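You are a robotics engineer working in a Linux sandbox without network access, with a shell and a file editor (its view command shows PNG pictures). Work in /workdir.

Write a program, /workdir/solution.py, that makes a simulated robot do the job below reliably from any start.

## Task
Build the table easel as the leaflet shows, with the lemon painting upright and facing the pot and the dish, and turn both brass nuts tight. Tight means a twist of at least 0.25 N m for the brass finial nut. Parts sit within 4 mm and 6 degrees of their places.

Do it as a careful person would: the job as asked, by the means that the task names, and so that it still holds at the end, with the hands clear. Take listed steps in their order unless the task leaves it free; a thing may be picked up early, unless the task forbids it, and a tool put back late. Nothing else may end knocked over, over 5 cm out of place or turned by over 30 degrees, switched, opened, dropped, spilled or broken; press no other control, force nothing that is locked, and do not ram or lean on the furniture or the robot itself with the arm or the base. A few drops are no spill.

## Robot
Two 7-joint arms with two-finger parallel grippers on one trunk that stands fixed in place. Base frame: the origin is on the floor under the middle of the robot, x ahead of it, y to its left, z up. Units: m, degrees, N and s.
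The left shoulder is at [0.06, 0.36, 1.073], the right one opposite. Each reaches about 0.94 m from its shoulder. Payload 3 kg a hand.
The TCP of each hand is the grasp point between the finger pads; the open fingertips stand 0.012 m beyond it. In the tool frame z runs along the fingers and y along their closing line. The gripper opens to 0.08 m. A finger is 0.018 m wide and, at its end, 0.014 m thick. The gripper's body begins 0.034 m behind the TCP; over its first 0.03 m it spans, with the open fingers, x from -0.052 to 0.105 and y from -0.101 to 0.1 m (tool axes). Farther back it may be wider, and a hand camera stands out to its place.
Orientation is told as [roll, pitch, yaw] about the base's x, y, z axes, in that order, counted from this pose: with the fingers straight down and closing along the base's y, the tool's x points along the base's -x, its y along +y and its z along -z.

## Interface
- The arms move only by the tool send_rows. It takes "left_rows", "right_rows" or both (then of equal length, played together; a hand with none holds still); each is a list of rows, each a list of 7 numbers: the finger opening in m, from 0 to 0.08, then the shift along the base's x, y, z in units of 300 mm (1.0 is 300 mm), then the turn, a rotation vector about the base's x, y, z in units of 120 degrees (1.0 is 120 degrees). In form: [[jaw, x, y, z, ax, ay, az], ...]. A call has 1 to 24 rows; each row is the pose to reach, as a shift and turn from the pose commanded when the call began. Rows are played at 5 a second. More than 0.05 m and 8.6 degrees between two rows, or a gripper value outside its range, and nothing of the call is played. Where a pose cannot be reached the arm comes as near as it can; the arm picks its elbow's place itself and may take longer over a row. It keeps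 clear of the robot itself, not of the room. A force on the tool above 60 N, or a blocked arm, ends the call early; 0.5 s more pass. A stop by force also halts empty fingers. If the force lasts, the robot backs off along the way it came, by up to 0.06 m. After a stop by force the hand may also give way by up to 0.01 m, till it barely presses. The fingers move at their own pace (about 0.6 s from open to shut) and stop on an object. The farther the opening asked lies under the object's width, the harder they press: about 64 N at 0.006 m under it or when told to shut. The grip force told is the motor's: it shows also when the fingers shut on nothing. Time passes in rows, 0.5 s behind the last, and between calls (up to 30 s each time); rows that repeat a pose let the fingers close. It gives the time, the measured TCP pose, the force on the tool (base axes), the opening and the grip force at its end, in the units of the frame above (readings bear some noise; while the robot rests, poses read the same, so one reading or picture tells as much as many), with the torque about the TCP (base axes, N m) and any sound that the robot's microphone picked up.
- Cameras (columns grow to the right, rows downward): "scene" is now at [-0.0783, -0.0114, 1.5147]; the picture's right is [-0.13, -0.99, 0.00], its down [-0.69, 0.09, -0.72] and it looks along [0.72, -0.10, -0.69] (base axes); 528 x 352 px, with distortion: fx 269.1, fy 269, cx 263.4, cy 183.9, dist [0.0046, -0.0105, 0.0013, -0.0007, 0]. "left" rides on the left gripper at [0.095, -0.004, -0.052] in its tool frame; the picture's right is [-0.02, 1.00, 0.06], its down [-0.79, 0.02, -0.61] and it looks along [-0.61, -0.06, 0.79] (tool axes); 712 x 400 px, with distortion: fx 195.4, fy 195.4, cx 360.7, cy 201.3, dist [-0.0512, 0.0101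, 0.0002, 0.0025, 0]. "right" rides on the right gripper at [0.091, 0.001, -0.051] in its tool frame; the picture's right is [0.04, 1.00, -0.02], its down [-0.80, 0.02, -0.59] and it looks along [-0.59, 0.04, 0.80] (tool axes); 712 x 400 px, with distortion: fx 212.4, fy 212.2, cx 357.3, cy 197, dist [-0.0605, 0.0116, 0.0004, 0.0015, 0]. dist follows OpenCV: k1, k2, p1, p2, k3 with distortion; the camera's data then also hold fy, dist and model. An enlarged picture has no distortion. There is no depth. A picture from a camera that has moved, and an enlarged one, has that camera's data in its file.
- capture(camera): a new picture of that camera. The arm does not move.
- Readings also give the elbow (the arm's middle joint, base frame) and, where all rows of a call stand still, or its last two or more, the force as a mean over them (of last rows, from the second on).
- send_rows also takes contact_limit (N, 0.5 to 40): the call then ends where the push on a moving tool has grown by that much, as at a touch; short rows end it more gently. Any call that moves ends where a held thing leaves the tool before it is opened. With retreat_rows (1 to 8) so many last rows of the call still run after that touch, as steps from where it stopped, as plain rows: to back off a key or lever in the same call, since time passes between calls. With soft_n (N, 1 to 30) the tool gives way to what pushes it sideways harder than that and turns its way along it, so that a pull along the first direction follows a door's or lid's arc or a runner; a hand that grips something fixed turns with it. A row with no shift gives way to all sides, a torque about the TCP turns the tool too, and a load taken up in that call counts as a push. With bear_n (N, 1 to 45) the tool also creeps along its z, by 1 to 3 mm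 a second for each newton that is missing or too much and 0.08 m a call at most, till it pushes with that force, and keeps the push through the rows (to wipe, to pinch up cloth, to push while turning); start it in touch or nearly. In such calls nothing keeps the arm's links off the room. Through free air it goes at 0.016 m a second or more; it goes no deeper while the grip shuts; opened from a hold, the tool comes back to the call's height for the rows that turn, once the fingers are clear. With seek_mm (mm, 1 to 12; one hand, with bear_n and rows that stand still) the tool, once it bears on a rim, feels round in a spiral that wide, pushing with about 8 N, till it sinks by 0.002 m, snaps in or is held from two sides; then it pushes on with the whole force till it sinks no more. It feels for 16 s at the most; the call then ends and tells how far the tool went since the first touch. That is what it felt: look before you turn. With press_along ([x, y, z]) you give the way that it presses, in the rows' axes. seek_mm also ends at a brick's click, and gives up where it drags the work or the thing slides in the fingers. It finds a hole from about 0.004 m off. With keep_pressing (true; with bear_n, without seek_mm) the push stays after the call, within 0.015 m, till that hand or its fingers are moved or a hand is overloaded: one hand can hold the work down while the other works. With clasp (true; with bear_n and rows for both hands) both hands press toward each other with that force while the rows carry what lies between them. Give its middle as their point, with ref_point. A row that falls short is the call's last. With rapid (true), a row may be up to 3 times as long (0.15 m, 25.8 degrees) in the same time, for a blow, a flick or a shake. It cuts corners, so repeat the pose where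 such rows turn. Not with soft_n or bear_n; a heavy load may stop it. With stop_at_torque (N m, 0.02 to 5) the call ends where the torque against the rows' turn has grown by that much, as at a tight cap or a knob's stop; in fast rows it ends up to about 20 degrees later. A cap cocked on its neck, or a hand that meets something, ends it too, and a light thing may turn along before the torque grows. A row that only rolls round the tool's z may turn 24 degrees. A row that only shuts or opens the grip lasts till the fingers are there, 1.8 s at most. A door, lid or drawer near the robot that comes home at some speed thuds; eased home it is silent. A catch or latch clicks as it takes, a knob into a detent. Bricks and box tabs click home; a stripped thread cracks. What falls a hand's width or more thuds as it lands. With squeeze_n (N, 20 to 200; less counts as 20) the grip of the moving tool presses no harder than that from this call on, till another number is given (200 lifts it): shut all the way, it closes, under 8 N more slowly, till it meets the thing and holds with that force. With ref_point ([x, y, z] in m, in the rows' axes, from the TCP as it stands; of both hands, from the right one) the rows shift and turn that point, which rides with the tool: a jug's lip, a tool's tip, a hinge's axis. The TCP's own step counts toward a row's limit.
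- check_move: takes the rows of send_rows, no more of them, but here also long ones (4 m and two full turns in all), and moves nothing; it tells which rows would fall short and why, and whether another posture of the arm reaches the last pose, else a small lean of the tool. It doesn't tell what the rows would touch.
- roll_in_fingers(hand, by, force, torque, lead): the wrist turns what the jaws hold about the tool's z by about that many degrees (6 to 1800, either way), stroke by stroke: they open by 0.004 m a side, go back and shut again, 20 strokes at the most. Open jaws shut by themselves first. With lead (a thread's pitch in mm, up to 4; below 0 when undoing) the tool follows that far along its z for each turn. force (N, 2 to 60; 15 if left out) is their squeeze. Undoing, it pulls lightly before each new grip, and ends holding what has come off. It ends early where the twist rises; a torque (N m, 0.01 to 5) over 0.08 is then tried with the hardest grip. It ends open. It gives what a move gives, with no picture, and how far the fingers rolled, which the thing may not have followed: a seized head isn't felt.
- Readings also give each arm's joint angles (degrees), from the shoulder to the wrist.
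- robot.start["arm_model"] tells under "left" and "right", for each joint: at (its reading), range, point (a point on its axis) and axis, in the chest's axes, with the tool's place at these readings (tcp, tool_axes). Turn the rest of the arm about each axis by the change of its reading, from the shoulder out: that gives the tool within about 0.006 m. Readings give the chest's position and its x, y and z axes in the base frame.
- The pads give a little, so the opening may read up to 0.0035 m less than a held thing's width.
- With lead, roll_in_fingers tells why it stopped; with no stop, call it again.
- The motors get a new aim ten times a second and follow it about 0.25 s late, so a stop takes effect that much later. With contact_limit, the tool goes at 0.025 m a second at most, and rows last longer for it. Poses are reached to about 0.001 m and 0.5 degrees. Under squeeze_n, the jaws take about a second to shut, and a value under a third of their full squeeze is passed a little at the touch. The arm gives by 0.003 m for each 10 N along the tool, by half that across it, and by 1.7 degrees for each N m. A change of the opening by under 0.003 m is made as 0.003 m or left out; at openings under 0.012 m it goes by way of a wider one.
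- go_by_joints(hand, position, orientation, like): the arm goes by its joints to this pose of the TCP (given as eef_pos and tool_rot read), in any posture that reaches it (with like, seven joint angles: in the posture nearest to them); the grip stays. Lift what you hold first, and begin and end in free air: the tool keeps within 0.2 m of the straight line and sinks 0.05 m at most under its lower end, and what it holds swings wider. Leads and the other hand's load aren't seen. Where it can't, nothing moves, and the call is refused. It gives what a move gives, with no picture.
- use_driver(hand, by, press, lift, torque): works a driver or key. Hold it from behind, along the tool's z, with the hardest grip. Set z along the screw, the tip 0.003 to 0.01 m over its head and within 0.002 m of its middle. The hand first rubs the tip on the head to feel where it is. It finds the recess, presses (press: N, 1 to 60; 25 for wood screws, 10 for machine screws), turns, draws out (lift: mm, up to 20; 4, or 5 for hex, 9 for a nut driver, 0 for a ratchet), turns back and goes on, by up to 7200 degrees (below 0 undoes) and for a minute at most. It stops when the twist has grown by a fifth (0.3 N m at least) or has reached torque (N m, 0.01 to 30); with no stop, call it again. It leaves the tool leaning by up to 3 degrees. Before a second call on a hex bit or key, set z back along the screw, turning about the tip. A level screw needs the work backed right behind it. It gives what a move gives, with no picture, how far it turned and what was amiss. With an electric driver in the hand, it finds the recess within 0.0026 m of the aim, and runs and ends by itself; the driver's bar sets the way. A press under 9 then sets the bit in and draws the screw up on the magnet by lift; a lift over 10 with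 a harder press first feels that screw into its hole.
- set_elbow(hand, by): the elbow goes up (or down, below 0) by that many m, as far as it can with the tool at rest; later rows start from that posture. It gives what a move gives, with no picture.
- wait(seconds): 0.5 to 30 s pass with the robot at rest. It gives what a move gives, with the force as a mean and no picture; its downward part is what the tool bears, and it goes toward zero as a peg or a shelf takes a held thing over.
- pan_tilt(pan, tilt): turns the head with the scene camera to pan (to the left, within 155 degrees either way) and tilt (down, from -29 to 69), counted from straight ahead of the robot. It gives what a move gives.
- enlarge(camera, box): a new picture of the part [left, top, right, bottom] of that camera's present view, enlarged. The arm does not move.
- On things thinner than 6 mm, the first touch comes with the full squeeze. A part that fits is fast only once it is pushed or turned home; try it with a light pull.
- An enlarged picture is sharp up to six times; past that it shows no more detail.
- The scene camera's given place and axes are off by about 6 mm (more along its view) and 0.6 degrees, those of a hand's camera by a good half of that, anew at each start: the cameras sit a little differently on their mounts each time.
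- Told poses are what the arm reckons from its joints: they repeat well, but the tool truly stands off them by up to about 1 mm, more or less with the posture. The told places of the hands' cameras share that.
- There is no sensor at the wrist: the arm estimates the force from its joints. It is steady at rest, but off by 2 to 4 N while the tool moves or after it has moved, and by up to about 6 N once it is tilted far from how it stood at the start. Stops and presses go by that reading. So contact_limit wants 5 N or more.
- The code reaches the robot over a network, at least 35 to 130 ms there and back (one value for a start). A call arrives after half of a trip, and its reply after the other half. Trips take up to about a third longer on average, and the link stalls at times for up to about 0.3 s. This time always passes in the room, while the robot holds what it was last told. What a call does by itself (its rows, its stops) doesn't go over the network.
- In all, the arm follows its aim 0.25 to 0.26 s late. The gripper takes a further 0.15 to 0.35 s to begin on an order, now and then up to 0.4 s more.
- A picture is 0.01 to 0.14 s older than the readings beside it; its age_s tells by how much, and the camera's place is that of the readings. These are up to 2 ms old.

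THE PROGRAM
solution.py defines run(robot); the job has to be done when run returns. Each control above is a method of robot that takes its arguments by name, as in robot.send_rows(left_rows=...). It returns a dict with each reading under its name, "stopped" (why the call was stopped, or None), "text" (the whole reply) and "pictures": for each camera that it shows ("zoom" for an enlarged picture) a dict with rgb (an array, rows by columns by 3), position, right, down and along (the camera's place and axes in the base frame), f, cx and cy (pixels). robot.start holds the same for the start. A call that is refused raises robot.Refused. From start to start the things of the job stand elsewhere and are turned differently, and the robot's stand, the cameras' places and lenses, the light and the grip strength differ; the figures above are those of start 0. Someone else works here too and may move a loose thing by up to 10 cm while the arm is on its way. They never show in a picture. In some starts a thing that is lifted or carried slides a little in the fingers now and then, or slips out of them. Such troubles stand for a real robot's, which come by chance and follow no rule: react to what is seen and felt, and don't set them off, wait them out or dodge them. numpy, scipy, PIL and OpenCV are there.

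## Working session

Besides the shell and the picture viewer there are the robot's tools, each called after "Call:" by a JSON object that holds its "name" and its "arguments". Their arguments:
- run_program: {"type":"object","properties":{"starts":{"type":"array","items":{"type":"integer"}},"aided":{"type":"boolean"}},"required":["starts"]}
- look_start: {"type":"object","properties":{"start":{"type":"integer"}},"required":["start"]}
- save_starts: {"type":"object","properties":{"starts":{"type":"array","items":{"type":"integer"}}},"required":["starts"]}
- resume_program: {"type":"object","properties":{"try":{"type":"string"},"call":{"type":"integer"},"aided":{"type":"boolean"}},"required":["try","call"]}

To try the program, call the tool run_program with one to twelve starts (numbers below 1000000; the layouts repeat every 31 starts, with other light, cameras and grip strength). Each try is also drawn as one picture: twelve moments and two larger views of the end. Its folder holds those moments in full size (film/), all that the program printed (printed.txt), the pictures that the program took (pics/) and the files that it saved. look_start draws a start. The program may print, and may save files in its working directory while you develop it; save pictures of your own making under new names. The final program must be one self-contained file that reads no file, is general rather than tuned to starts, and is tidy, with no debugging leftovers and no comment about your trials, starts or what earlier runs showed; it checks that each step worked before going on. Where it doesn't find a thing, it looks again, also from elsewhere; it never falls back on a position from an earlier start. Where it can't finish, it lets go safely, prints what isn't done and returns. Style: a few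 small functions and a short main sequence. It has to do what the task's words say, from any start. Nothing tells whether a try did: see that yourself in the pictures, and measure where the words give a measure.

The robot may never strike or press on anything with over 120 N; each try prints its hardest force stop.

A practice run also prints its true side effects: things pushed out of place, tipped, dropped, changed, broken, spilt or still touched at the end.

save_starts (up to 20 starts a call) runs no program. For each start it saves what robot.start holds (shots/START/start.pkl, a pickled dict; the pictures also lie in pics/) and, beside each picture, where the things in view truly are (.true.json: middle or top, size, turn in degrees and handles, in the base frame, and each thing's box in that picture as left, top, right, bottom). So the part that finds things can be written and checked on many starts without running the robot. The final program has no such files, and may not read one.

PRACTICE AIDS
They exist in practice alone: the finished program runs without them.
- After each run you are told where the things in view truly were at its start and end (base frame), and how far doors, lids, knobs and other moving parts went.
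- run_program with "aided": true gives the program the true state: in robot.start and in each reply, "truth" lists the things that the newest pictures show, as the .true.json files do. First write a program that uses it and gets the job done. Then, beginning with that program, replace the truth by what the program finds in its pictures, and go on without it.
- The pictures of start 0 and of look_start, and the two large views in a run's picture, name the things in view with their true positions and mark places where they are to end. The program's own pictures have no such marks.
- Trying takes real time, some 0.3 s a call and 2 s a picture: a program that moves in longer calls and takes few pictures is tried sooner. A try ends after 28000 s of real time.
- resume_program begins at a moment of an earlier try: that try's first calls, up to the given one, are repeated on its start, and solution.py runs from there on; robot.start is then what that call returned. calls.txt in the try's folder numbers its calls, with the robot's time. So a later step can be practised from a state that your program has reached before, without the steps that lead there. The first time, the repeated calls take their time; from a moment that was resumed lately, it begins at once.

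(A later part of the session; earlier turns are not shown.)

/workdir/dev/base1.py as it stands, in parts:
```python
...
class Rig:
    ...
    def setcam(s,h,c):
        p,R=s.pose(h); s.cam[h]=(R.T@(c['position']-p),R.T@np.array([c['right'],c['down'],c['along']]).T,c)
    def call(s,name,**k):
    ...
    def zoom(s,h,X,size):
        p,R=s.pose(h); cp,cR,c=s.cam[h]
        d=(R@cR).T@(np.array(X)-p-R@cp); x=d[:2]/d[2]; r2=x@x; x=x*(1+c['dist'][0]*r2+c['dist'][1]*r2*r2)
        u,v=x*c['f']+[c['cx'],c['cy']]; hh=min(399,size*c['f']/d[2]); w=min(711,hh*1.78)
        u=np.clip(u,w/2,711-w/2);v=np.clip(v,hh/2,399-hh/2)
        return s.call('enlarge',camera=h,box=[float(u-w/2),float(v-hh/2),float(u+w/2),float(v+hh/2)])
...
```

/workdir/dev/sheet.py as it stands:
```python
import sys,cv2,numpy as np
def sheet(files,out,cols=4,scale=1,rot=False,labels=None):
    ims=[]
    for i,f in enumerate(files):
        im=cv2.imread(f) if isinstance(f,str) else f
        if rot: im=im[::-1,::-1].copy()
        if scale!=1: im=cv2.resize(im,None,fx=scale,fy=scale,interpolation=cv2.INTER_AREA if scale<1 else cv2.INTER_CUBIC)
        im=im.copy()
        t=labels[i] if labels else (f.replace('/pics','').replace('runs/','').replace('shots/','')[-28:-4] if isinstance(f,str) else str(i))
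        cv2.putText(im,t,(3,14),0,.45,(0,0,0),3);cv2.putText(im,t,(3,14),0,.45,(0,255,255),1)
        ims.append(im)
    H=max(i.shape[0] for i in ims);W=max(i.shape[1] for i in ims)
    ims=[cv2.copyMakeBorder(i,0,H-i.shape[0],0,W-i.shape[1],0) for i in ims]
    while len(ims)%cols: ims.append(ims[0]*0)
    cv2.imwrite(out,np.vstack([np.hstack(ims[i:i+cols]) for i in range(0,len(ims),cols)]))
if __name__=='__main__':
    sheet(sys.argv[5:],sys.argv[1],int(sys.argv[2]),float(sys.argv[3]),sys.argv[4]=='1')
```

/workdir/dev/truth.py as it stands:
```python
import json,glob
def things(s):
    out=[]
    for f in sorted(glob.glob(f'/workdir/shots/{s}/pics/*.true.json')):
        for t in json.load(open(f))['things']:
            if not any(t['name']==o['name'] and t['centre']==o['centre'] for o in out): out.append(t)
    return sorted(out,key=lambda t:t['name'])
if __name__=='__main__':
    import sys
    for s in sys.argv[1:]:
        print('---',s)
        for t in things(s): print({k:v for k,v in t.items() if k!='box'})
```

Call:
{"name": "run_program", "arguments": {"starts": [2,21], "aided": true}}

```text
start 2: the program ran to its end; ended at 125 s after 113 calls; force stops 0; side effects: none; picture: runs/007_start2/film.png
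truly, at the start (base frame, m): easel base middle [0.701, 0.014, 0.745], turned -89.0 degrees; easel upright middle [0.892, -0.192, 0.839], turned 78.0 degrees; easel brace middle [0.839, -0.18, 0.775], turned -102.0 degrees; ledge peg middle [0.736, -0.352, 0.737], turned -38.0 degrees; easel upright middle [0.881, -0.243, 0.839], turned 78.0 degrees; easel brace middle [0.828, -0.231, 0.775], turned 77.0 degrees; ledge peg middle [0.669, -0.127, 0.737], turned 172.0 degrees; easel ledge middle [0.798, 0.253, 0.74], turned -7.0 degrees; lemon painting middle [0.592, 0.24, 0.778], turned 79.0 degrees; dark clamp bar middle [0.77, 0.156, 0.74], turned -8.0 degrees; easel head rail middle [0.745, 0.35, 0.739], turned -19.0 degrees; blue water pot middle [0.646, -0.292, 0.752], turned 15.0 degrees; white paint dish middle [0.723, -0.234, 0.741], turned -41.0 degrees; brass finial nut middle [0.563, -0.194, 0.739], turned -99.0 degrees; brass finial nut middle [0.653, -0.209, 0.739], turned -114.0 degrees; slotted block middle [0.592, 0.24, 0.742], turned -101.0 degrees
truly, at the end (base frame, m): easel base middle [0.701, 0.014, 0.745], turned -89.0 degrees; easel upright middle [0.892, -0.192, 0.839], turned 78.0 degrees; easel brace middle [0.839, -0.18, 0.775], turned -102.0 degrees; ledge peg middle [0.736, -0.352, 0.737], turned -38.0 degrees; easel upright middle [0.881, -0.243, 0.839], turned 78.0 degrees; easel brace middle [0.828, -0.231, 0.775], turned 77.0 degrees; ledge peg middle [0.669, -0.127, 0.737], turned 172.0 degrees; easel ledge middle [0.798, 0.253, 0.74], turned -7.0 degrees; lemon painting middle [0.592, 0.24, 0.778], turned 79.0 degrees; dark clamp bar middle [0.77, 0.156, 0.74], turned -8.0 degrees; easel head rail middle [0.745, 0.35,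 0.739], turned -19.0 degrees; blue water pot middle [0.646, -0.292, 0.752], turned 15.0 degrees; white paint dish middle [0.723, -0.234, 0.741], turned -41.0 degrees; brass finial nut middle [0.563, -0.194, 0.739], turned -99.0 degrees; brass finial nut middle [0.653, -0.209, 0.739], turned -114.0 degrees; slotted block middle [0.592, 0.24, 0.742], turned -101.0 degrees
 78.8 [0.6515, 0.1156, 0.9293] [-29.6, -9.6, -0.3] F [0.0, 1.4, 1.0] T [0.01, 0.2, -0.08] w 0.08 0.1 [0.9, 21.9, 20.0, 118.0, 39.5, 28.8, -17.4]
left 0 -10 -20 [ 0.64919878 -0.05653036  0.94374532]
   err [-0.5   0.07 -0.25] [ 0.1  -0.1  -0.08]
   err [ 0.2  -0.13  0.35] [ 0.2  -0.1  -0.07]
   err [ 0.2  -0.23  0.45] [-0.39  0.4  -0.07]
 t 83.2 [0.649, -0.0563, 0.9433] [20.4, -10.4, 0.0] F [-0.2, 0.5, 1.3] T [0.07, 0.21, -0.07] w 0.08 0.1 [46.3, 42.4, -8.2, 75.5, -17.7, 69.1, 49.2]
left 45 0 0 [0.6876454  0.02693034 0.96239273]
   err [ 0.15 -0.27 -0.31] [ 0.   -0.14 -0.2 ]
   err [ 0.35 -0.17  0.99] [-0.07 -0.07  0.3 ]
   err [-0.75  1.03 -0.21] [-0.07  0.35 -0.2 ]
 t 87.3 [0.6884, 0.0259, 0.9626] [0.3, -0.2, -44.8] F [-0.3, -0.1, 0.5] T [0.0, 0.04, 0.11] w 0.08 0.0 [22.8, 34.8, 6.7, 84.8, -4.7, 60.4, -14.2]
left 90 -10 0 [0.7007     0.06796997 0.95604488]
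   err [-0.2  -0.33 -0.36] [0.3  0.3  0.05]
   err [0.1  0.37 0.94] [-0.2  -0.3   0.05]
   err [ 0.1   0.27 -0.16] [-0.2  -0.3   0.05]
 t 91.3 [0.7006, 0.0677, 0.9562] [-0.3, -9.8, -90.0] F [0.0, 0.9, 0.1] T [-0.12, -0.01, -0.01] w 0.08 0.0 [7.7, 33.2, 18.1, 91.5, -0.8, 53.1, -66.8]
left 90 0 -25 [0.60620377 0.04072099 0.95958131]
   err [-0.1  -0.28 -0.12] [-0.   0.1 -0.1]
   err [ 0.6  -0.28  0.08] [ 0.   0.  -0.1]
   err [-0.4   0.82  0.08] [ 0.   0.  -0.1]
 t 94.9 [0.6066, 0.0399, 0.9595] [25.0, 0.0, -89.9] F [-2.0, 2.2, 1.1] T [-0.17, 0.03, -0.21] w 0.08 0.2 [26.2, 15.6, 4.4, 121.9, -34.3, 24.4, -30.5]
left 150 20 0 [ 0.65634673 -0.01143417  0.97631419]
   err [0.45 0.17 0.41] [-0.1   0.17  0.1 ]
   err [0.35 0.07 0.31] [ 0.07 -0.31  0.07]
   err [-0.75 -0.03 -0.49] [-0.02  0.22  0.03]
 t 99.3 [0.6571, -0.0114, 0.9768] [0.1, 20.2, -150.0] F [-2.2, 1.3, -0.2] T [-0.05, 0.18, -0.08] w 0.08 0.0 [23.8, 29.1, 13.7, 95.0, -32.1, 52.1, -95.7]
left 40 0 0 [0.66164299 0.04663283 1.03547636]
   err [ 0.44 -0.17 -0.02] [-0.08  0.06 -0.2 ]
   err [ 0.44 -0.07  0.08] [-0.08  0.06 -0.1 ]
   err [-0.66  0.13  0.48] [0.21 0.09 0.2 ]
 t 104.8 [0.6623, 0.0465, 1.035] [-0.1, -0.2, -40.2] F [-0.3, 1.8, -0.4] T [-0.32, 0.02, 0.01] w 0.08 0.1 [23.8, 24.7, 4.4, 89.8, -1.8, 65.4, -11.7]
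left -30 -10 0 [ 0.64472513 -0.01883672  0.97262563]
   err [ 0.23 -0.04  0.33] [ 0.  -0.  -0.1]
   err [ 0.13 -0.14  0.23] [0. 0. 0.]
   err [ 0.13 -0.14  0.23] [0. 0. 0.]
 t 109.4 [0.6446, -0.0187, 0.9724] [0.0, -10.0, 30.0] F [-0.2, 1.6, 1.2] T [-0.15, 0.22, 0.06] w 0.08 0.1 [41.0, 29.3, -7.3, 93.6, -6.9, 53.2, 68.6]
115.84974479675293

start 21: the program ran to its end; ended at 124 s after 114 calls; force stops 0; side effects: none; picture: runs/007_start21/film.png
truly, at the start (base frame, m): easel base middle [0.685, -0.069, 0.751], turned -98.0 degrees; easel upright middle [0.844, -0.272, 0.845], turned 73.0 degrees; easel brace middle [0.792, -0.256, 0.781], turned -107.0 degrees; ledge peg middle [0.695, -0.254, 0.743], turned -116.0 degrees; easel upright middle [0.828, -0.322, 0.845], turned 72.0 degrees; easel brace middle [0.777, -0.306, 0.781], turned -107.0 degrees; ledge peg middle [0.532, -0.246, 0.743], turned -18.0 degrees; easel ledge middle [0.755, 0.105, 0.746], turned -17.0 degrees; lemon painting middle [0.644, 0.257, 0.783], turned 70.0 degrees; dark clamp bar middle [0.788, 0.152, 0.746], turned -15.0 degrees; easel head rail middle [0.791, 0.213, 0.745], turned -19.0 degrees; blue water pot middle [0.663, -0.328, 0.757], turned 0.0 degrees; white paint dish middle [0.77, -0.445, 0.747], turned -25.0 degrees; brass finial nut middle [0.594, -0.206, 0.745], turned -56.0 degrees; brass finial nut middle [0.585, -0.307, 0.745], turned -105.0 degrees; slotted block middle [0.644, 0.257, 0.748], turned -110.0 degrees
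truly, at the end (base frame, m): easel base middle [0.685, -0.069, 0.751], turned -98.0 degrees; easel upright middle [0.844, -0.272, 0.845], turned 73.0 degrees; easel brace middle [0.792, -0.256, 0.781], turned -107.0 degrees; ledge peg middle [0.695, -0.254, 0.743], turned -116.0 degrees; easel upright middle [0.828, -0.322, 0.845], turned 72.0 degrees; easel brace middle [0.777, -0.306, 0.781], turned -107.0 degrees; ledge peg middle [0.532, -0.246, 0.743], turned -18.0 degrees; easel ledge middle [0.755, 0.105, 0.746], turned -17.0 degrees; lemon painting middle [0.644, 0.257, 0.783], turned 70.0 degrees; dark clamp bar middle [0.788, 0.152, 0.746], turned -15.0 degrees; easel head rail middle [0.791, 0.213, 0.745], turned -19.0 degrees; blue water pot middle [0.663, -0.328, 0.757], turned 0.0 degrees; white paint dish middle [0.77, -0.445, 0.747], turned -25.0 degrees; brass finial nut middle [0.594, -0.206, 0.745], turned -56.0 degrees; brass finial nut middle [0.585, -0.307, 0.745], turned -105.0 degrees
5, 0.9364] [-30.1, -10.2, -0.3] F [-0.2, -0.3, -0.8] T [0.11, 0.22, 0.07] w 0.0801 0.0 [11.5, 22.0, 17.9, 117.4, 40.8, 24.5, -11.3]
left 0 -10 -20 [ 0.62392555 -0.14103456  0.94993158]
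   err [ 0.33  0.27 -0.17] [ 0.1   0.2  -0.08]
   err [0.13 0.17 0.53] [ 0.1  -0.3  -0.08]
   err [-0.47 -0.03  0.03] [-0.3   0.3  -0.15]
 t 81.9 [0.6244, -0.141, 0.9499] [20.3, -10.3, 0.1] F [-0.4, -0.8, -0.7] T [-0.08, -0.12, 0.08] w 0.0801 0.0 [53.5, 54.0, -12.5, 54.7, -11.4, 80.1, 50.1]
left 45 0 0 [ 0.66464504 -0.05020068  0.97059273]
   err [ 0.05 -0.2   0.29] [-0.07  0.07  0.2 ]
   err [ 0.55  0.4  -0.01] [-0.07  0.07 -0.3 ]
   err [-0.65  0.3  -0.11] [-0.07  0.07  0.1 ]
 t 86.0 [0.6653, -0.0505, 0.9707] [0.1, 0.0, -45.1] F [0.1, -0.7, -0.4] T [-0.04, 0.12, 0.1] w 0.0801 0.0 [32.4, 38.5, 2.4, 77.1, -1.8, 64.4, -10.1]
left 90 -10 0 [ 0.6839     -0.00568626  0.96263126]
   err [0.1  0.31 0.13] [-0.   0.  -0.1]
   err [0.2  0.51 0.13] [-0.1 -0.  -0.2]
   err [ 0.2  -0.59  0.13] [-0.1  0.   0.3]
 t 90.0 [0.6837, -0.0051, 0.9625] [0.0, -9.9, -90.3] F [0.3, 0.0, -0.5] T [-0.06, 0.08, -0.02] w 0.0801 0.1 [17.7, 35.1, 13.7, 86.7, 1.2, 54.2, -62.3]
left 90 0 -25 [ 0.58854896 -0.03317901  0.96723709]
   err [0.75 0.52 0.14] [ 0.3  0.1 -0. ]
   err [0.05 0.12 0.34] [-0.2 -0.   0. ]
   err [-0.05  0.22  0.34] [-0.2 -0.   0. ]
 t 93.6 [0.5886, -0.0334, 0.9669] [25.0, 0.2, -90.0] F [-2.2, 0.0, -0.2] T [0.01, -0.25, -0.05] w 0.0801 0.0 [37.9, 18.8, -0.1, 115.2, -31.8, 29.7, -26.6]
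left 150 20 0 [ 0.64670065 -0.08984197  0.98749389]
   err [0.6  0.26 0.89] [ 0.05 -0.09  0.2 ]
   err [-0.2   0.06 -0.61] [ 0.08  0.05 -0.37]
   err [-0.2   0.06 -0.31] [0.08 0.05 0.13]
 t 98.0 [0.6469, -0.0899, 0.9878] [0.1, 20.0, -150.1] F [-1.2, -0.4, -0.2] T [0.05, -0.2, -0.11] w 0.0801 0.0 [32.6, 36.0, 11.6, 81.7, -30.0, 59.7, -93.8]
left 40 0 0 [ 0.63815776 -0.03113064  1.04367636]
   err [ 0.56 -0.63  0.08] [ 0.08 -0.06 -0.2 ]
   err [-0.54  0.77  0.08] [-0.06 -0.08 -0.1 ]
   err [0.16 0.17 0.08] [-0.06 -0.08  0.4 ]
 t 103.5 [0.638, -0.0313, 1.0436] [0.0, 0.1, -40.4] F [0.1, -0.5, -0.7] T [0.11, 0.11, 0.21] w 0.0801 0.1 [34.1, 28.3, 0.0, 82.8, 0.0, 68.9, -6.3]
left -30 -10 0 [ 0.62103319 -0.10720143  0.97921201]
   err [0.43 0.4  0.11] [0. 0. 0.]
   err [0.33 0.1  0.11] [-0.  -0.   0.1]
   err [-0.77 -0.7   0.01] [-0.  -0.   0.1]
 t 108.1 [0.6218, -0.1065, 0.9792] [0.0, -10.0, 29.9] F [-1.1, 0.0, 0.9] T [0.06, -0.01, 0.12] w 0.0801 0.1 [50.8, 36.3, -12.0, 81.5, -2.8, 59.6, 72.6]
114.42628216743469
```

```bash
cd /workdir; ls runs; cut -c1-230 runs/*_start21/printed.txt | head -40; grep -h -E "STOP|TEXT" runs/00[6-9]*/printed.txt | cut -c1-400 | head
```

```text
002_start1
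004_start2
005_start2
007_start2
007_start21
right 0 0 0 [ 0.66834084 -0.0653      0.94767723]
   err [ 0.24 -0.1   0.28] [ 0.  -0.1  0. ]
   err [ 0.34  0.   -0.12] [ 0.  -0.1  0. ]
   err [-0.76  0.    0.18] [ 0.  -0.1  0. ]
 t 7.8 [0.6691, -0.0653, 0.9475] [0.0, 0.1, 0.0] F [-2.4, 0.5, 0.8] T [-0.1, -0.28, 0.26] w 0.0801 0.1 [11.8, 30.5, 16.4, 95.5, -10.0, 55.6, 31.8]
right 0 -25 0 [ 0.57675951 -0.0653      0.93645513]
   err [ 0.26  0.1  -0.24] [ 0.09  0.2  -0.16]
   err [ 0.16  0.1  -0.24] [ 0.09  0.1  -0.16]
   err [ 0.06  0.1  -0.24] [ 0.09 -0.4   0.34]
 t 11.4 [0.5767, -0.0654, 0.9367] [-0.1, -24.6, -0.3] F [-0.7, 0.0, 1.0] T [-0.09, -0.07, 0.25] w 0.0801 0.1 [23.5, 12.9, 5.4, 129.4, -39.8, 20.3, 64.4]
right 0 0 0 [ 0.61139771 -0.0653      1.0755736 ]
   err [-0.2  -0.1  -1.13] [-0.1  0.1 -0. ]
   err [ 0.3  -0.1   0.77] [-0.1  0.2 -0. ]
   err [ 0.3  -0.2  -0.13] [ 0.4 -0.4 -0. ]
 t 15.0 [0.6111, -0.0651, 1.0757] [-0.4, 0.4, 0.0] F [-0.8, 0.1, -0.7] T [0.19, -0.17, -0.05] w 0.0801 0.0 [15.1, 13.9, 14.4, 100.0, -3.9, 67.1, 30.7]
right 0 -10 30 [ 0.62974143 -0.16726978  0.93360456]
   err [ 0.64  0.63 -0.2 ] [0.  0.3 0.3]
   err [-0.16 -0.37 -0.1 ] [ 0.1  -0.2  -0.28]
   err [-0.16 -0.37  0.  ] [ 0.1  -0.2  -0.28]
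 t 18.8 [0.6299, -0.1669, 0.9336] [29.9, -9.8, 0.3] F [0.8, 1.7, -0.4] T [-0.22, 0.13, 0.17] w 0.0801 0.0 [-4.4, 16.3, 20.5, 124.5, 44.2, 30.9, -25.1]
right 0 -10 -20 [0.62768628 0.00388922 0.94525991]
   err [ 0.29 -0.11 -0.14] [ 0.1   0.   -0.08]
   err [ 0.39 -0.21 -0.24] [0. 0. 0.]
   err [-1.01 -0.01 -0.24] [0. 0. 0.]
 t 23.0 [0.6287, 0.0039, 0.9455] [-20.0, -10.0, 0.0] F [-2.3, -0.1, 1.9] T [0.12, -0.49, 0.27] w 0.0801 0.0 [40.2, 32.3, -3.0, 91.6, -22.7, 62.9, 51.0]
right 45 0 0 [ 0.66485177 -0.08391563  0.96594814]
   err [-0.05  0.48  0.15] [-0.14 -0.   -0.1 ]
   err [-0.05  0.18 -0.05] [-0.07  0.07 -0.1 ]
   err [-0.05  0.18  0.05] [-0.07  0.07 -0.1 ]
 t 27.2 [0.6649, -0.0841, 0.9659] [0.0, -0.1, 45.1] F [-1.7, 2.7, 1.5] T [-0.1, -0.21, 0.09] w 0.0801 0.0 [16.0, 26.3, 9.8, 98.2, -5.1, 55.8, -17.4]
right 90 -10 0 [ 0.6813     -0.12865879  0.95855949]
   err [-0.5  -0.26  0.26] [-0.1   0.1  -0.18]
   err [ 0.6   0.34 -0.14] [-0.1   0.1  -0.08]
   err [ 0.1   0.64 -0.34] [ 0.2  -0.2   0.37]
 t 31.2 [0.6812, -0.1293, 0.9589] [0.2, -9.8, 89.6] F [-1.4, 0.3, 0.9] T [0.04, -0.31, 0.15] w 0.0801 0.1 [1.1, 26.2, 19.6, 102.2, 1.1, 50.0, -71.8]
right 90 0 -25 [ 0.58815545 -0.10192863  0.96192886]
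   err [ 0.16 -0.23 -0.77] [-0.1  0.1 -0.1]
   err [0.06 0.27 0.73] [-0.1 -0.  -0.1]
   err [-0.04  0.27 -0.37] [-0.1  0.1  0. ]
 t 34.7 [0.5882, -0.1022, 0.9623] [-25.1, -0.1, 90.0] F [-0.6, 0.4, 0.2] T [-0.21, -0.33, 0.02] w 0.0801 0.1 [16.7, 8.8, 8.5, 131.8, -35.6, 19.9, -33.6]
```

```bash
cd /workdir; Z=($(ls runs/007_start2/pics/*zoom.png)); echo ${#Z[@]}; python3 dev/sheet.py dev/s.png 3 0.85 1 ${Z[@]:11:6} ${Z[@]:28:3} ${Z[@]:0:1} ${Z[@]:31:2}
```

```text
33
```

View /workdir/dev/s.png

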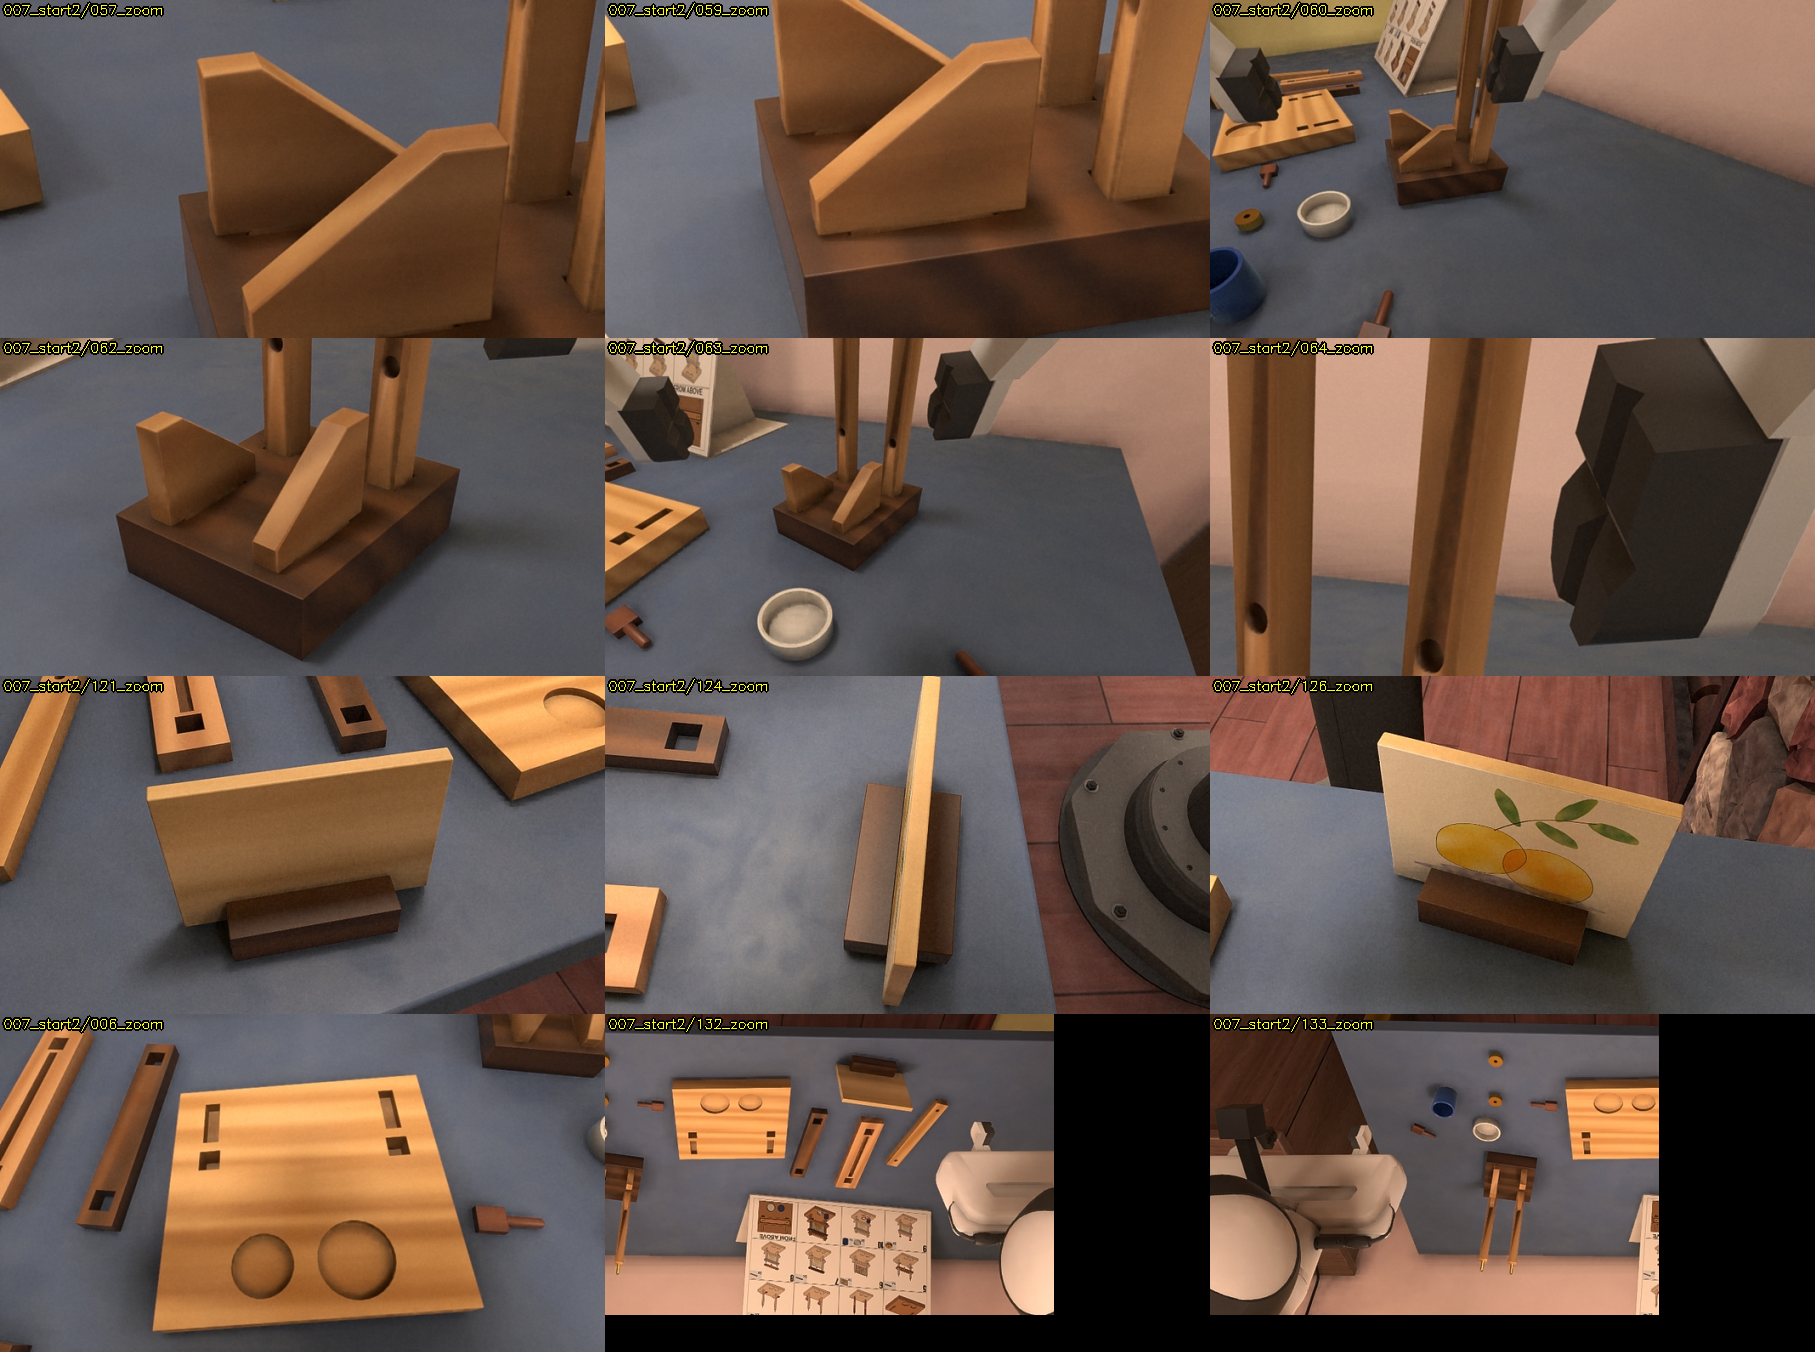

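```bash
cd /workdir; mkdir -p src; cat > src/a_geom.py <<'E'
"""Build the table easel of the leaflet with a two-armed robot.

Every part is found by fitting a model of its edges to the cameras' pictures, measured
again in the fingers just before it is set in, and looked at once more after it is let go.
Lengths are in m and angles in degrees; only the part models are drawn in mm.
"""
import itertools

import cv2
import numpy as np
from scipy.spatial.transform import Rotation

MM = 0.001
X, Y, Z = np.eye(3)


# ---------------------------------------------------------------- poses (4 x 4 matrices)

def unit(v):
    return v / np.maximum(np.linalg.norm(v, axis=-1, keepdims=True), 1e-12)


def shift(x=0.0, y=0.0, z=0.0):
    pose = np.eye(4)
    pose[:3, 3] = x, y, z
    return pose


def turn(vector):
    pose = np.eye(4)
    pose[:3, :3] = cv2.Rodrigues(np.radians(np.asarray(vector, float)))[0]
    return pose


def turn_of(pose):
    return Rotation.from_matrix(pose[:3, :3]).as_rotvec(degrees=True)


def inv(pose):
    return np.linalg.inv(pose)


def at(pose, points=(0.0, 0.0, 0.0)):
    return np.asarray(points) @ pose[:3, :3].T + pose[:3, 3]


def yaw_of(pose):
    return np.degrees(np.arctan2(pose[1, 0], pose[0, 0]))


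def tilt_of(pose):
    return np.degrees(np.arccos(np.clip(pose[2, 2], -1, 1)))


def upright_at(point, yaw):
    return shift(*point) @ turn(Z * yaw)


def moved(pose, step, pivot=None):
    """The pose shifted by step[:3] and turned by step[3:] about the pivot, in base axes."""
    pivot = at(pose) if pivot is None else pivot
    return shift(*(pivot + step[:3])) @ turn(step[3:]) @ shift(*-pivot) @ pose


def step_to(start, goal):
    return np.r_[at(goal) - at(start), turn_of(goal @ inv(start))]


def apart(a, b):
    """Distance and angle between two poses."""
    step = step_to(a, b)
    return np.linalg.norm(step[:3]), np.linalg.norm(step[3:])


E
cat > src/b_shape.py <<'E'
# ---------------------------------------------------------------- part models

def rect(width, depth, x=0.0, y=0.0):
    return np.array([[1, -1], [1, 1], [-1, 1], [-1, -1]]) * [width / 2, depth / 2] + [x, y]


def disc(diameter, x=0.0, y=0.0):
    angle = np.linspace(0, 2 * np.pi, 40 if diameter > 12 else 20, endpoint=False)
    return np.c_[np.cos(angle), np.sin(angle)] * diameter / 2 + [x, y]


class Shape:
    """Convex solids, and points on their edges with the normals of the faces that meet there."""
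    ACROSS = {'z': np.array([X, Y, Z]), 'x': np.array([Y, Z, X]), 'y': np.array([Z, X, Y])}

    def __init__(self):
        self.edges = np.zeros((0, 14))
        self.solids = []
        self.corners = np.zeros((0, 3))

    def edge(self, a, b, normal1, normal2, bevel=0.0, smooth=False):
        length = np.linalg.norm(b - a)
        count = 1 if length < 4.5 else int(np.clip(length / 2.5, 3, 16))
        points = a + np.outer((np.arange(count) + 1) / (count + 1), b - a)
        rest = np.r_[unit(b - a), normal1, normal2, bevel, smooth]
        self.edges = np.vstack([self.edges, np.c_[points, np.tile(rest, (count, 1))]])

    def solid(self, outline, low, high, axis='z', bevel=0.0, rims=(True, True)):
        """Add a convex outline drawn out along an axis."""
        frame = self.ACROSS[axis]
        foot, top = (np.c_[outline, np.full(len(outline), h)] @ frame for h in (low, high))
        sides = unit(np.cross(foot - np.roll(foot, 1, axis=0), frame[2]))
        for i, side in enumerate(sides):
            self.edge(foot[i - 1], top[i - 1], sides[i - 1], side, bevel, len(outline) > 8)
            for wanted, ring, normal in zip(rims, (foot, top), (-frame[2], frame[2])):
                if wanted:
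                    self.edge(ring[i - 1], ring[i], side, normal, bevel)
        normals = np.vstack([sides, -frame[2], frame[2]])
        self.solids.append((normals, np.r_[(sides * foot).sum(1), -low, high]))
        self.corners = np.vstack([self.corners, foot, top])
        return self

    def holes(self, outlines, level, axis='z', facing=1):
        """Add the mouths of holes in a face."""
        frame = self.ACROSS[axis]
        for outline in outlines:
            ring = np.c_[outline, np.full(len(outline), level)] @ frame
            for i in range(len(ring)):
                self.edge(ring[i - 1], ring[i], facing * frame[2], facing * frame[2])
        return self


E
cat > src/d_fit.py <<'E'
# ---------------------------------------------------------------- fitting models to pictures

class Body:
    """A part: its model, the size of a model's mm, its pose and how far it may be off that pose."""

    def __init__(self, kind, pose, scale):
        self.kind, self.shape, self.pose, self.scale = kind, SHAPES[kind], pose, scale
        self.doubt(0, 0)

    def doubt(self, mm, degrees, pivot=None, axes=None):
        """Set the spread of the pose, along and about the axes (the part's own, if none are given)."""
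        axes = (self.pose if axes is None else axes)[:3, :3]
        self.pivot = at(self.pose) if pivot is None else pivot
        self.spread = np.zeros((6, 6))
        self.spread[:3, :3] = axes * np.asarray(mm) * MM
        self.spread[3:, 3:] = axes * np.asarray(degrees)
        return self

    def frame(self, x=0.0, y=0.0, z=0.0):
        """The pose of a point of the model."""
        return self.pose @ shift(x * self.scale, y * self.scale, z * self.scale)

    def point(self, x=0.0, y=0.0, z=0.0):
        return at(self.frame(x, y, z))

    def local(self, points):
        return at(inv(self.pose), points) / self.scale

    def corners(self):
        return at(self.pose, self.shape.corners * self.scale)

    def copy(self, pose=None):
        return Body(self.kind, self.pose if pose is None else pose, self.scale)

    def hides(self, eye, points, margin):
        """Which points lie behind this body, grown by the margin (mm)."""
        start = self.local(eye)
        rays = self.local(points) - start
        hidden = np.zeros(len(points), bool)
        for normals, offsets in self.shape.solids:
            rate = rays @ normals.T
            reach = (offsets + margin - normals @ start) / np.where(rate == 0, 1e-9, rate)
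            enter = np.where(rate < 0, reach, 0).max(1)
            leave = np.where(rate >= 0, reach, 1).min(1)
            hidden |= enter < np.minimum(leave, 1)
        return hidden

    def outline(self, view, others=()):
        """The edge points that a view shows: place, pixel, pixel normal and pixels moved per m."""
        points, tangent, normal1, normal2, bevel, smooth = np.split(self.shape.edges, [3, 6, 9, 12, 13], 1)
        sight = unit(self.local(view.eye) - points)
        facing = np.c_[(sight * normal1).sum(1), (sight * normal2).sum(1)]
        rim = (facing.max(1) > 0) & (facing.min(1) <= 0)
        seen = np.where(smooth[:, 0] > 0, rim, rim | (facing.min(1) > 0.12))
        between = normal1 + normal2
        out = unit(np.cross(tangent, sight))
        out = np.where(rim[:, None], out * np.sign((out * between).sum(1, keepdims=True)), unit(between))
        points = points + bevel * (out - between / (1 + (normal1 * normal2).sum(1, keepdims=True)))
        points, tangent = at(self.pose, points[seen] * self.scale), tangent[seen] @ self.pose[:3, :3].T
        keep = view.shows(points) & ~self.hides(view.eye, points, -0.6)
        for other in (*others, *view.blinds):
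            if other is not self and keep.any():
                keep[keep] = ~other.hides(view.eye, points[keep], 0.4)
        points, tangent = points[keep], tangent[keep]
        pixels = view.project(points)
        rates = np.stack([view.project(points + axis * 1e-5) - pixels for axis in (X, Y, Z)], 2) * 1e5
        normals = unit(np.einsum('nij,nj->ni', rates, tangent))[:, ::-1] * [1, -1]
        return points, pixels, normals, np.einsum('ni,nij->nj', normals, rates)


class View:
    """An undistorted picture, with the camera's pose and the fingers that stand in it."""

    def __init__(self, picture, camera, mount=np.eye(4), blinds=()):
        self.camera, self.blinds = camera, blinds
        self.rgb = cv2.GaussianBlur(np.asarray(picture['rgb'], np.float32), (0, 0), 0.7)
        self.focal, self.centre = picture['f'], np.array([picture['cx'], picture['cy']])
        self.size = np.array(self.rgb.shape[1::-1])
        self.told = shift(*picture['position'])
        self.told[:3, :3] = np.c_[picture['right'], picture['down'], picture['along']]
        self.pose = self.told @ mount

    @property
    def eye(self):
        return self.pose[:3, 3]

    def project(self, points):
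        local = (points - self.eye) @ self.pose[:3, :3]
        return local[..., :2] / np.maximum(local[..., 2:], 1e-3) * self.focal + self.centre

    def shows(self, points, border=3):
        pixels = self.project(points)
        return ((pixels > border) & (pixels < self.size - 1 - border)).all(-1)

    def on_level(self, pixels, height):
        """Where the rays through the pixels meet a level plane."""
        flat = (np.asarray(pixels) - self.centre) / self.focal
        rays = flat @ self.pose[:3, :2].T + self.pose[:3, 2]
        return self.eye + rays * (height - self.eye[2]) / np.minimum(rays[..., 2:], -1e-3)

    def colours(self, pixels, image=None):
        return cv2.remap(self.rgb if image is None else image, pixels.astype(np.float32), None,
                         cv2.INTER_LINEAR, borderMode=cv2.BORDER_REPLICATE)

    def contrast(self, pixels, normals, radius):
        """The strength (0 to 1) of edges at each pixel's distance along the normals."""
        line = pixels[:, None] + normals[:, None] * np.arange(-radius - 1, radius + 2)[:, None]
        along = (normals[:, ::-1] * [1, -1])[:, None]
        colour = np.sqrt(np.mean([self.colours(line + along * k) for k in (-2, -1, 0, 1, 2)], 0) + 10)
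        change = colour[:, 2:] - colour[:, :-2]
        change = np.linalg.norm(change - 0.5 * change.mean(2, keepdims=True), axis=2)
        return change / (change + 0.35)


def motion_rates(points, rates, pivot):
    """Pixels moved per m of shift and per degree of turn about the pivot."""
    return np.c_[rates, np.radians(np.cross(points - pivot, rates))]


def search(body, views, others=()):
    """Move the body to where, within its doubt, its outline lies on the strongest edges."""
    tables = []
    for view in views:
        points, pixels, normals, rates = body.outline(view, others)
        if len(points):
            rates = motion_rates(points, rates, body.pivot) @ body.spread
            radius = int(np.clip(3 * np.linalg.norm(rates, axis=1).max(), 6, 120))
            tables.append((rates, view.contrast(pixels, normals, radius) ** 2, radius))
    if not tables:
        return
    stacked = np.vstack([rates for rates, _, _ in tables])
    _, gains, directions = np.linalg.svd(np.vstack([stacked / np.sqrt(len(stacked)), np.eye(6)]), False)
    random = np.random.default_rng(0)
    steps = np.vstack([np.zeros(6), random.normal(size=(1500, 6))])
    for blur in np.geomspace(max(gains[0] / 5, 1.5), 1, 6):
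        scores = -0.002 * (steps ** 2).sum(1)
        for rates, table, radius in tables:
            table = cv2.GaussianBlur(cv2.dilate(table, np.ones((1, int(blur) | 1))), (0, 1), blur * 0.7)
            index = np.clip(np.rint(steps @ rates.T).astype(int) + radius, 0, 2 * radius)
            scores += table[np.arange(len(table)), index].sum(1) / len(stacked)
        best = steps[np.argsort(-scores)[:30]]
        jitter = random.normal(size=(600, 6)) * np.minimum(0.6 * blur / gains, 0.5) @ directions
        steps = np.vstack([best, np.repeat(best, 20, axis=0) + jitter])
    body.pose = moved(body.pose, body.spread @ best[0], body.pivot)


def match(body, view, others, radius):
    """For each point of the outline: how many pixels off the nearest clear edge lies, and its strength."""
    points, pixels, normals, rates = body.outline(view, others)
    if not len(points):
        return points, rates, np.zeros(0), np.zeros(0)
    table = view.contrast(pixels, normals, radius + 1)
    before, here, after = table[:, :-2], table[:, 1:-1], table[:, 2:]
    offsets = np.arange(-radius, radius + 1)
    peaks = here * (here >= before) * (here > after)
    best = np.arange(len(points)), (peaks * np.exp(-(offsets / radius) ** 2)).argmax(1)
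    fraction = (after - before)[best] / np.maximum(2 * (2 * here - before - after)[best], 1e-6)
    return points, rates, offsets[best[1]] + np.clip(fraction, -0.5, 0.5), peaks[best]


def agreement(body, views, others=()):
    """The share of the body's outline that lies on edges in the pictures."""
    found = [match(body, view, others, 3) for view in views]
    hits = np.concatenate([(np.abs(offset) < 1.6) * np.clip(strength * 5 - 0.6, 0, 1)
                           for _, _, offset, strength in found])
    return hits.sum() / max(len(hits), 20)


def refine(bodies, views, others=(), mounts=None, radii=(6, 4, 3, 3, 2)):
    """Least squares on the bodies' poses and the views' small errors; with mounts, also on those and the scale."""
    cameras = sorted({view.camera for view in views}) if mounts else []
    blocks = {key: slice(6 * i, 6 * i + 6) for i, key in enumerate([*bodies, *views, *cameras])}
    total = np.zeros(6 * len(blocks) + 1)
    for radius in radii:
        normal, right = np.eye(len(total)), -total
        for body, view in itertools.product(bodies, views):
            points, rates, offset, strength = match(body, view, [*bodies, *others], radius)
            rows = np.zeros((len(points), len(total)))
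            rows[:, blocks[body]] = motion_rates(points, rates, body.pivot) @ body.spread
            own = -motion_rates(points, rates, view.eye) @ np.kron(np.eye(2), view.pose[:3, :3])
            rows[:, blocks[view]] = own * VIEW_SPREAD
            if mounts:
                rows[:, blocks[view.camera]] = own * MOUNT_SPREAD
                rows[:, -1] = ((points - at(body.pose)) * rates).sum(1) * SCALE_SPREAD
            weight = strength ** 2 / (1 + (offset / (0.3 * radius)) ** 2) ** 2
            normal, right = normal + rows.T * weight @ rows, right + rows.T @ (weight * offset)
        step = np.linalg.solve(normal, right)
        total = total + step
        for body in bodies:
            body.pose = moved(body.pose, body.spread @ step[blocks[body]], body.pivot)
            body.scale *= 1 + step[-1] * SCALE_SPREAD
        for view in views:
            view.pose = view.pose @ moved(np.eye(4), step[blocks[view]] * VIEW_SPREAD)
        for camera in cameras:
            change = moved(np.eye(4), step[blocks[camera]] * MOUNT_SPREAD)
            mounts[camera] = mounts[camera] @ change
            for view in views:
                view.pose = view.pose @ change if view.camera == camera else view.pose


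VIEW_SPREAD = np.repeat([0.4 * MM, 0.06], 3)
MOUNT_SPREAD = np.repeat([4 * MM, 0.5], 3)
SCALE_SPREAD = 0.04


E
cat > src/c_parts.py <<'E'
SHAPES = {
    'base': Shape().solid(rect(210, 190), -26, 0, rims=(False, True)),
}


E
cat > dev/lib.py <<'E'
import glob,json,sys,os,pickle,time
sys.path.insert(0,'/workdir/dev')
from sheet import sheet
from truth import things
for f in sorted(glob.glob('/workdir/src/[a-z]_*.py')): exec(compile(open(f).read(),f,'exec'))
np.set_printoptions(precision=2,suppress=True,linewidth=170)
def loadpic(f):
    p=json.load(open(f[:-4]+'.json')); p['rgb']=cv2.imread(f)[:,:,::-1]; return p
def zooms(run): return sorted(glob.glob(f'/workdir/runs/{run}/pics/*zoom.png'),key=lambda f:int(os.path.basename(f).split('_')[0]))
def draw(view,bodies,others=(),k=1):
    im=np.clip(view.rgb[:,:,::-1],0,255).astype(np.uint8).copy()
    if k!=1: im=cv2.resize(im,None,fx=k,fy=k,interpolation=cv2.INTER_CUBIC)
    for j,b in enumerate(bodies):
        _,px,n,_=b.outline(view,[*bodies,*others])
        for p in px: cv2.circle(im,tuple(np.rint(((p+.5)*k-.5)*8).astype(int)),9,[(0,255,0),(255,0,255),(255,255,0),(0,0,255)][j%4],-1,cv2.LINE_AA,3)
    return im if view.camera=='scene' else im[::-1,::-1].copy()
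def TT(s):
    T={}
    for t in things(s%31): T.setdefault(t['name'],[]).append(t)
    return T
E
cat > dev/c1.py <<'E'
from lib import *
for s in (2,21):
    Zs=zooms(f'007_start{s}'); t=TT(s)['easel base'][0]
    views=[View(loadpic(f),'right') for f in Zs[:11]]+[View(loadpic(f),'left') for f in Zs[17:28]]
    b=Body('base',upright_at([*t['centre'][:2],t['foot_top_z'][1]],t['yaw']),t['size'][0]/210)
    mounts={'left':np.eye(4),'right':np.eye(4)}
    t0=time.time()
    refine([b.doubt(10,[.01,.01,3])],views,mounts=mounts,radii=(30,20,12,8,6,4,3,3,2,2))
    print(s,time.time()-t0,t['centre'],t['foot_top_z'],t['size'],t['yaw'],at(b.pose)*1000,yaw_of(b.pose),b.scale*1000)
    for c in mounts: print(c,at(mounts[c])*1000,turn_of(mounts[c]))
    for v in views:
        d=step_to(v.told@mounts[v.camera],v.pose); e=at(v.told@mounts[v.camera]@inv(v.pose)@b.pose)-at(b.pose)
        if len(sys.argv)>1: print(v.camera,'%.2f'%agreement(b,[v]),d[:3]*1000,d[3:],'base off',e*1000,'rms %.2f'%np.median(np.abs(match(b,v,(),2)[2])))
    pickle.dump((mounts,b.pose,b.scale),open(f'/workdir/dev/cal{s}.pkl','wb'))
    g=np.stack(np.meshgrid(np.arange(-110,110,.125),np.arange(100,-100,-.125)),2); P=at(b.pose,np.dstack([g,g[...,0]*0])*b.scale)
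    im=np.mean([v.colours(v.project(P)) for v in views[:11]],0)
    np.save(f'/workdir/dev/rect{s}.npy',im.astype(np.float16))
    cv2.imwrite('/workdir/dev/s.png',cv2.resize(im[:,:,::-1],None,fx=.5,fy=.5,interpolation=cv2.INTER_AREA))
E
cd dev; python3 c1.py
```

```text
2 0.25267720222473145 [0.701, 0.014, 0.745] [0.733, 0.757] [0.196, 0.177, 0.024] -89.0 [700.45  14.37 757.14] -89.21210469390414 0.9344182732399703
left [ 1.37  0.59 -1.31] [0.32 0.07 0.11]
right [ 1.78 -0.4   2.83] [ 0.22  0.22 -0.1 ]
21 0.23465633392333984 [0.685, -0.069, 0.751] [0.739, 0.763] [0.196, 0.177, 0.024] -98.0 [684.26 -68.58 762.82] -97.71679437171747 0.9323344184787729
left [ 0.5   0.32 -0.84] [ 0.02 -0.27 -0.11]
right [-0.29 -1.24  4.87] [ 0.08 -0.18  0.13][ WARN:0@3.212] global loadsave.cpp:1063 imwrite_ Unsupported depth image for selected encoder is fallbacked to CV_8U.
```

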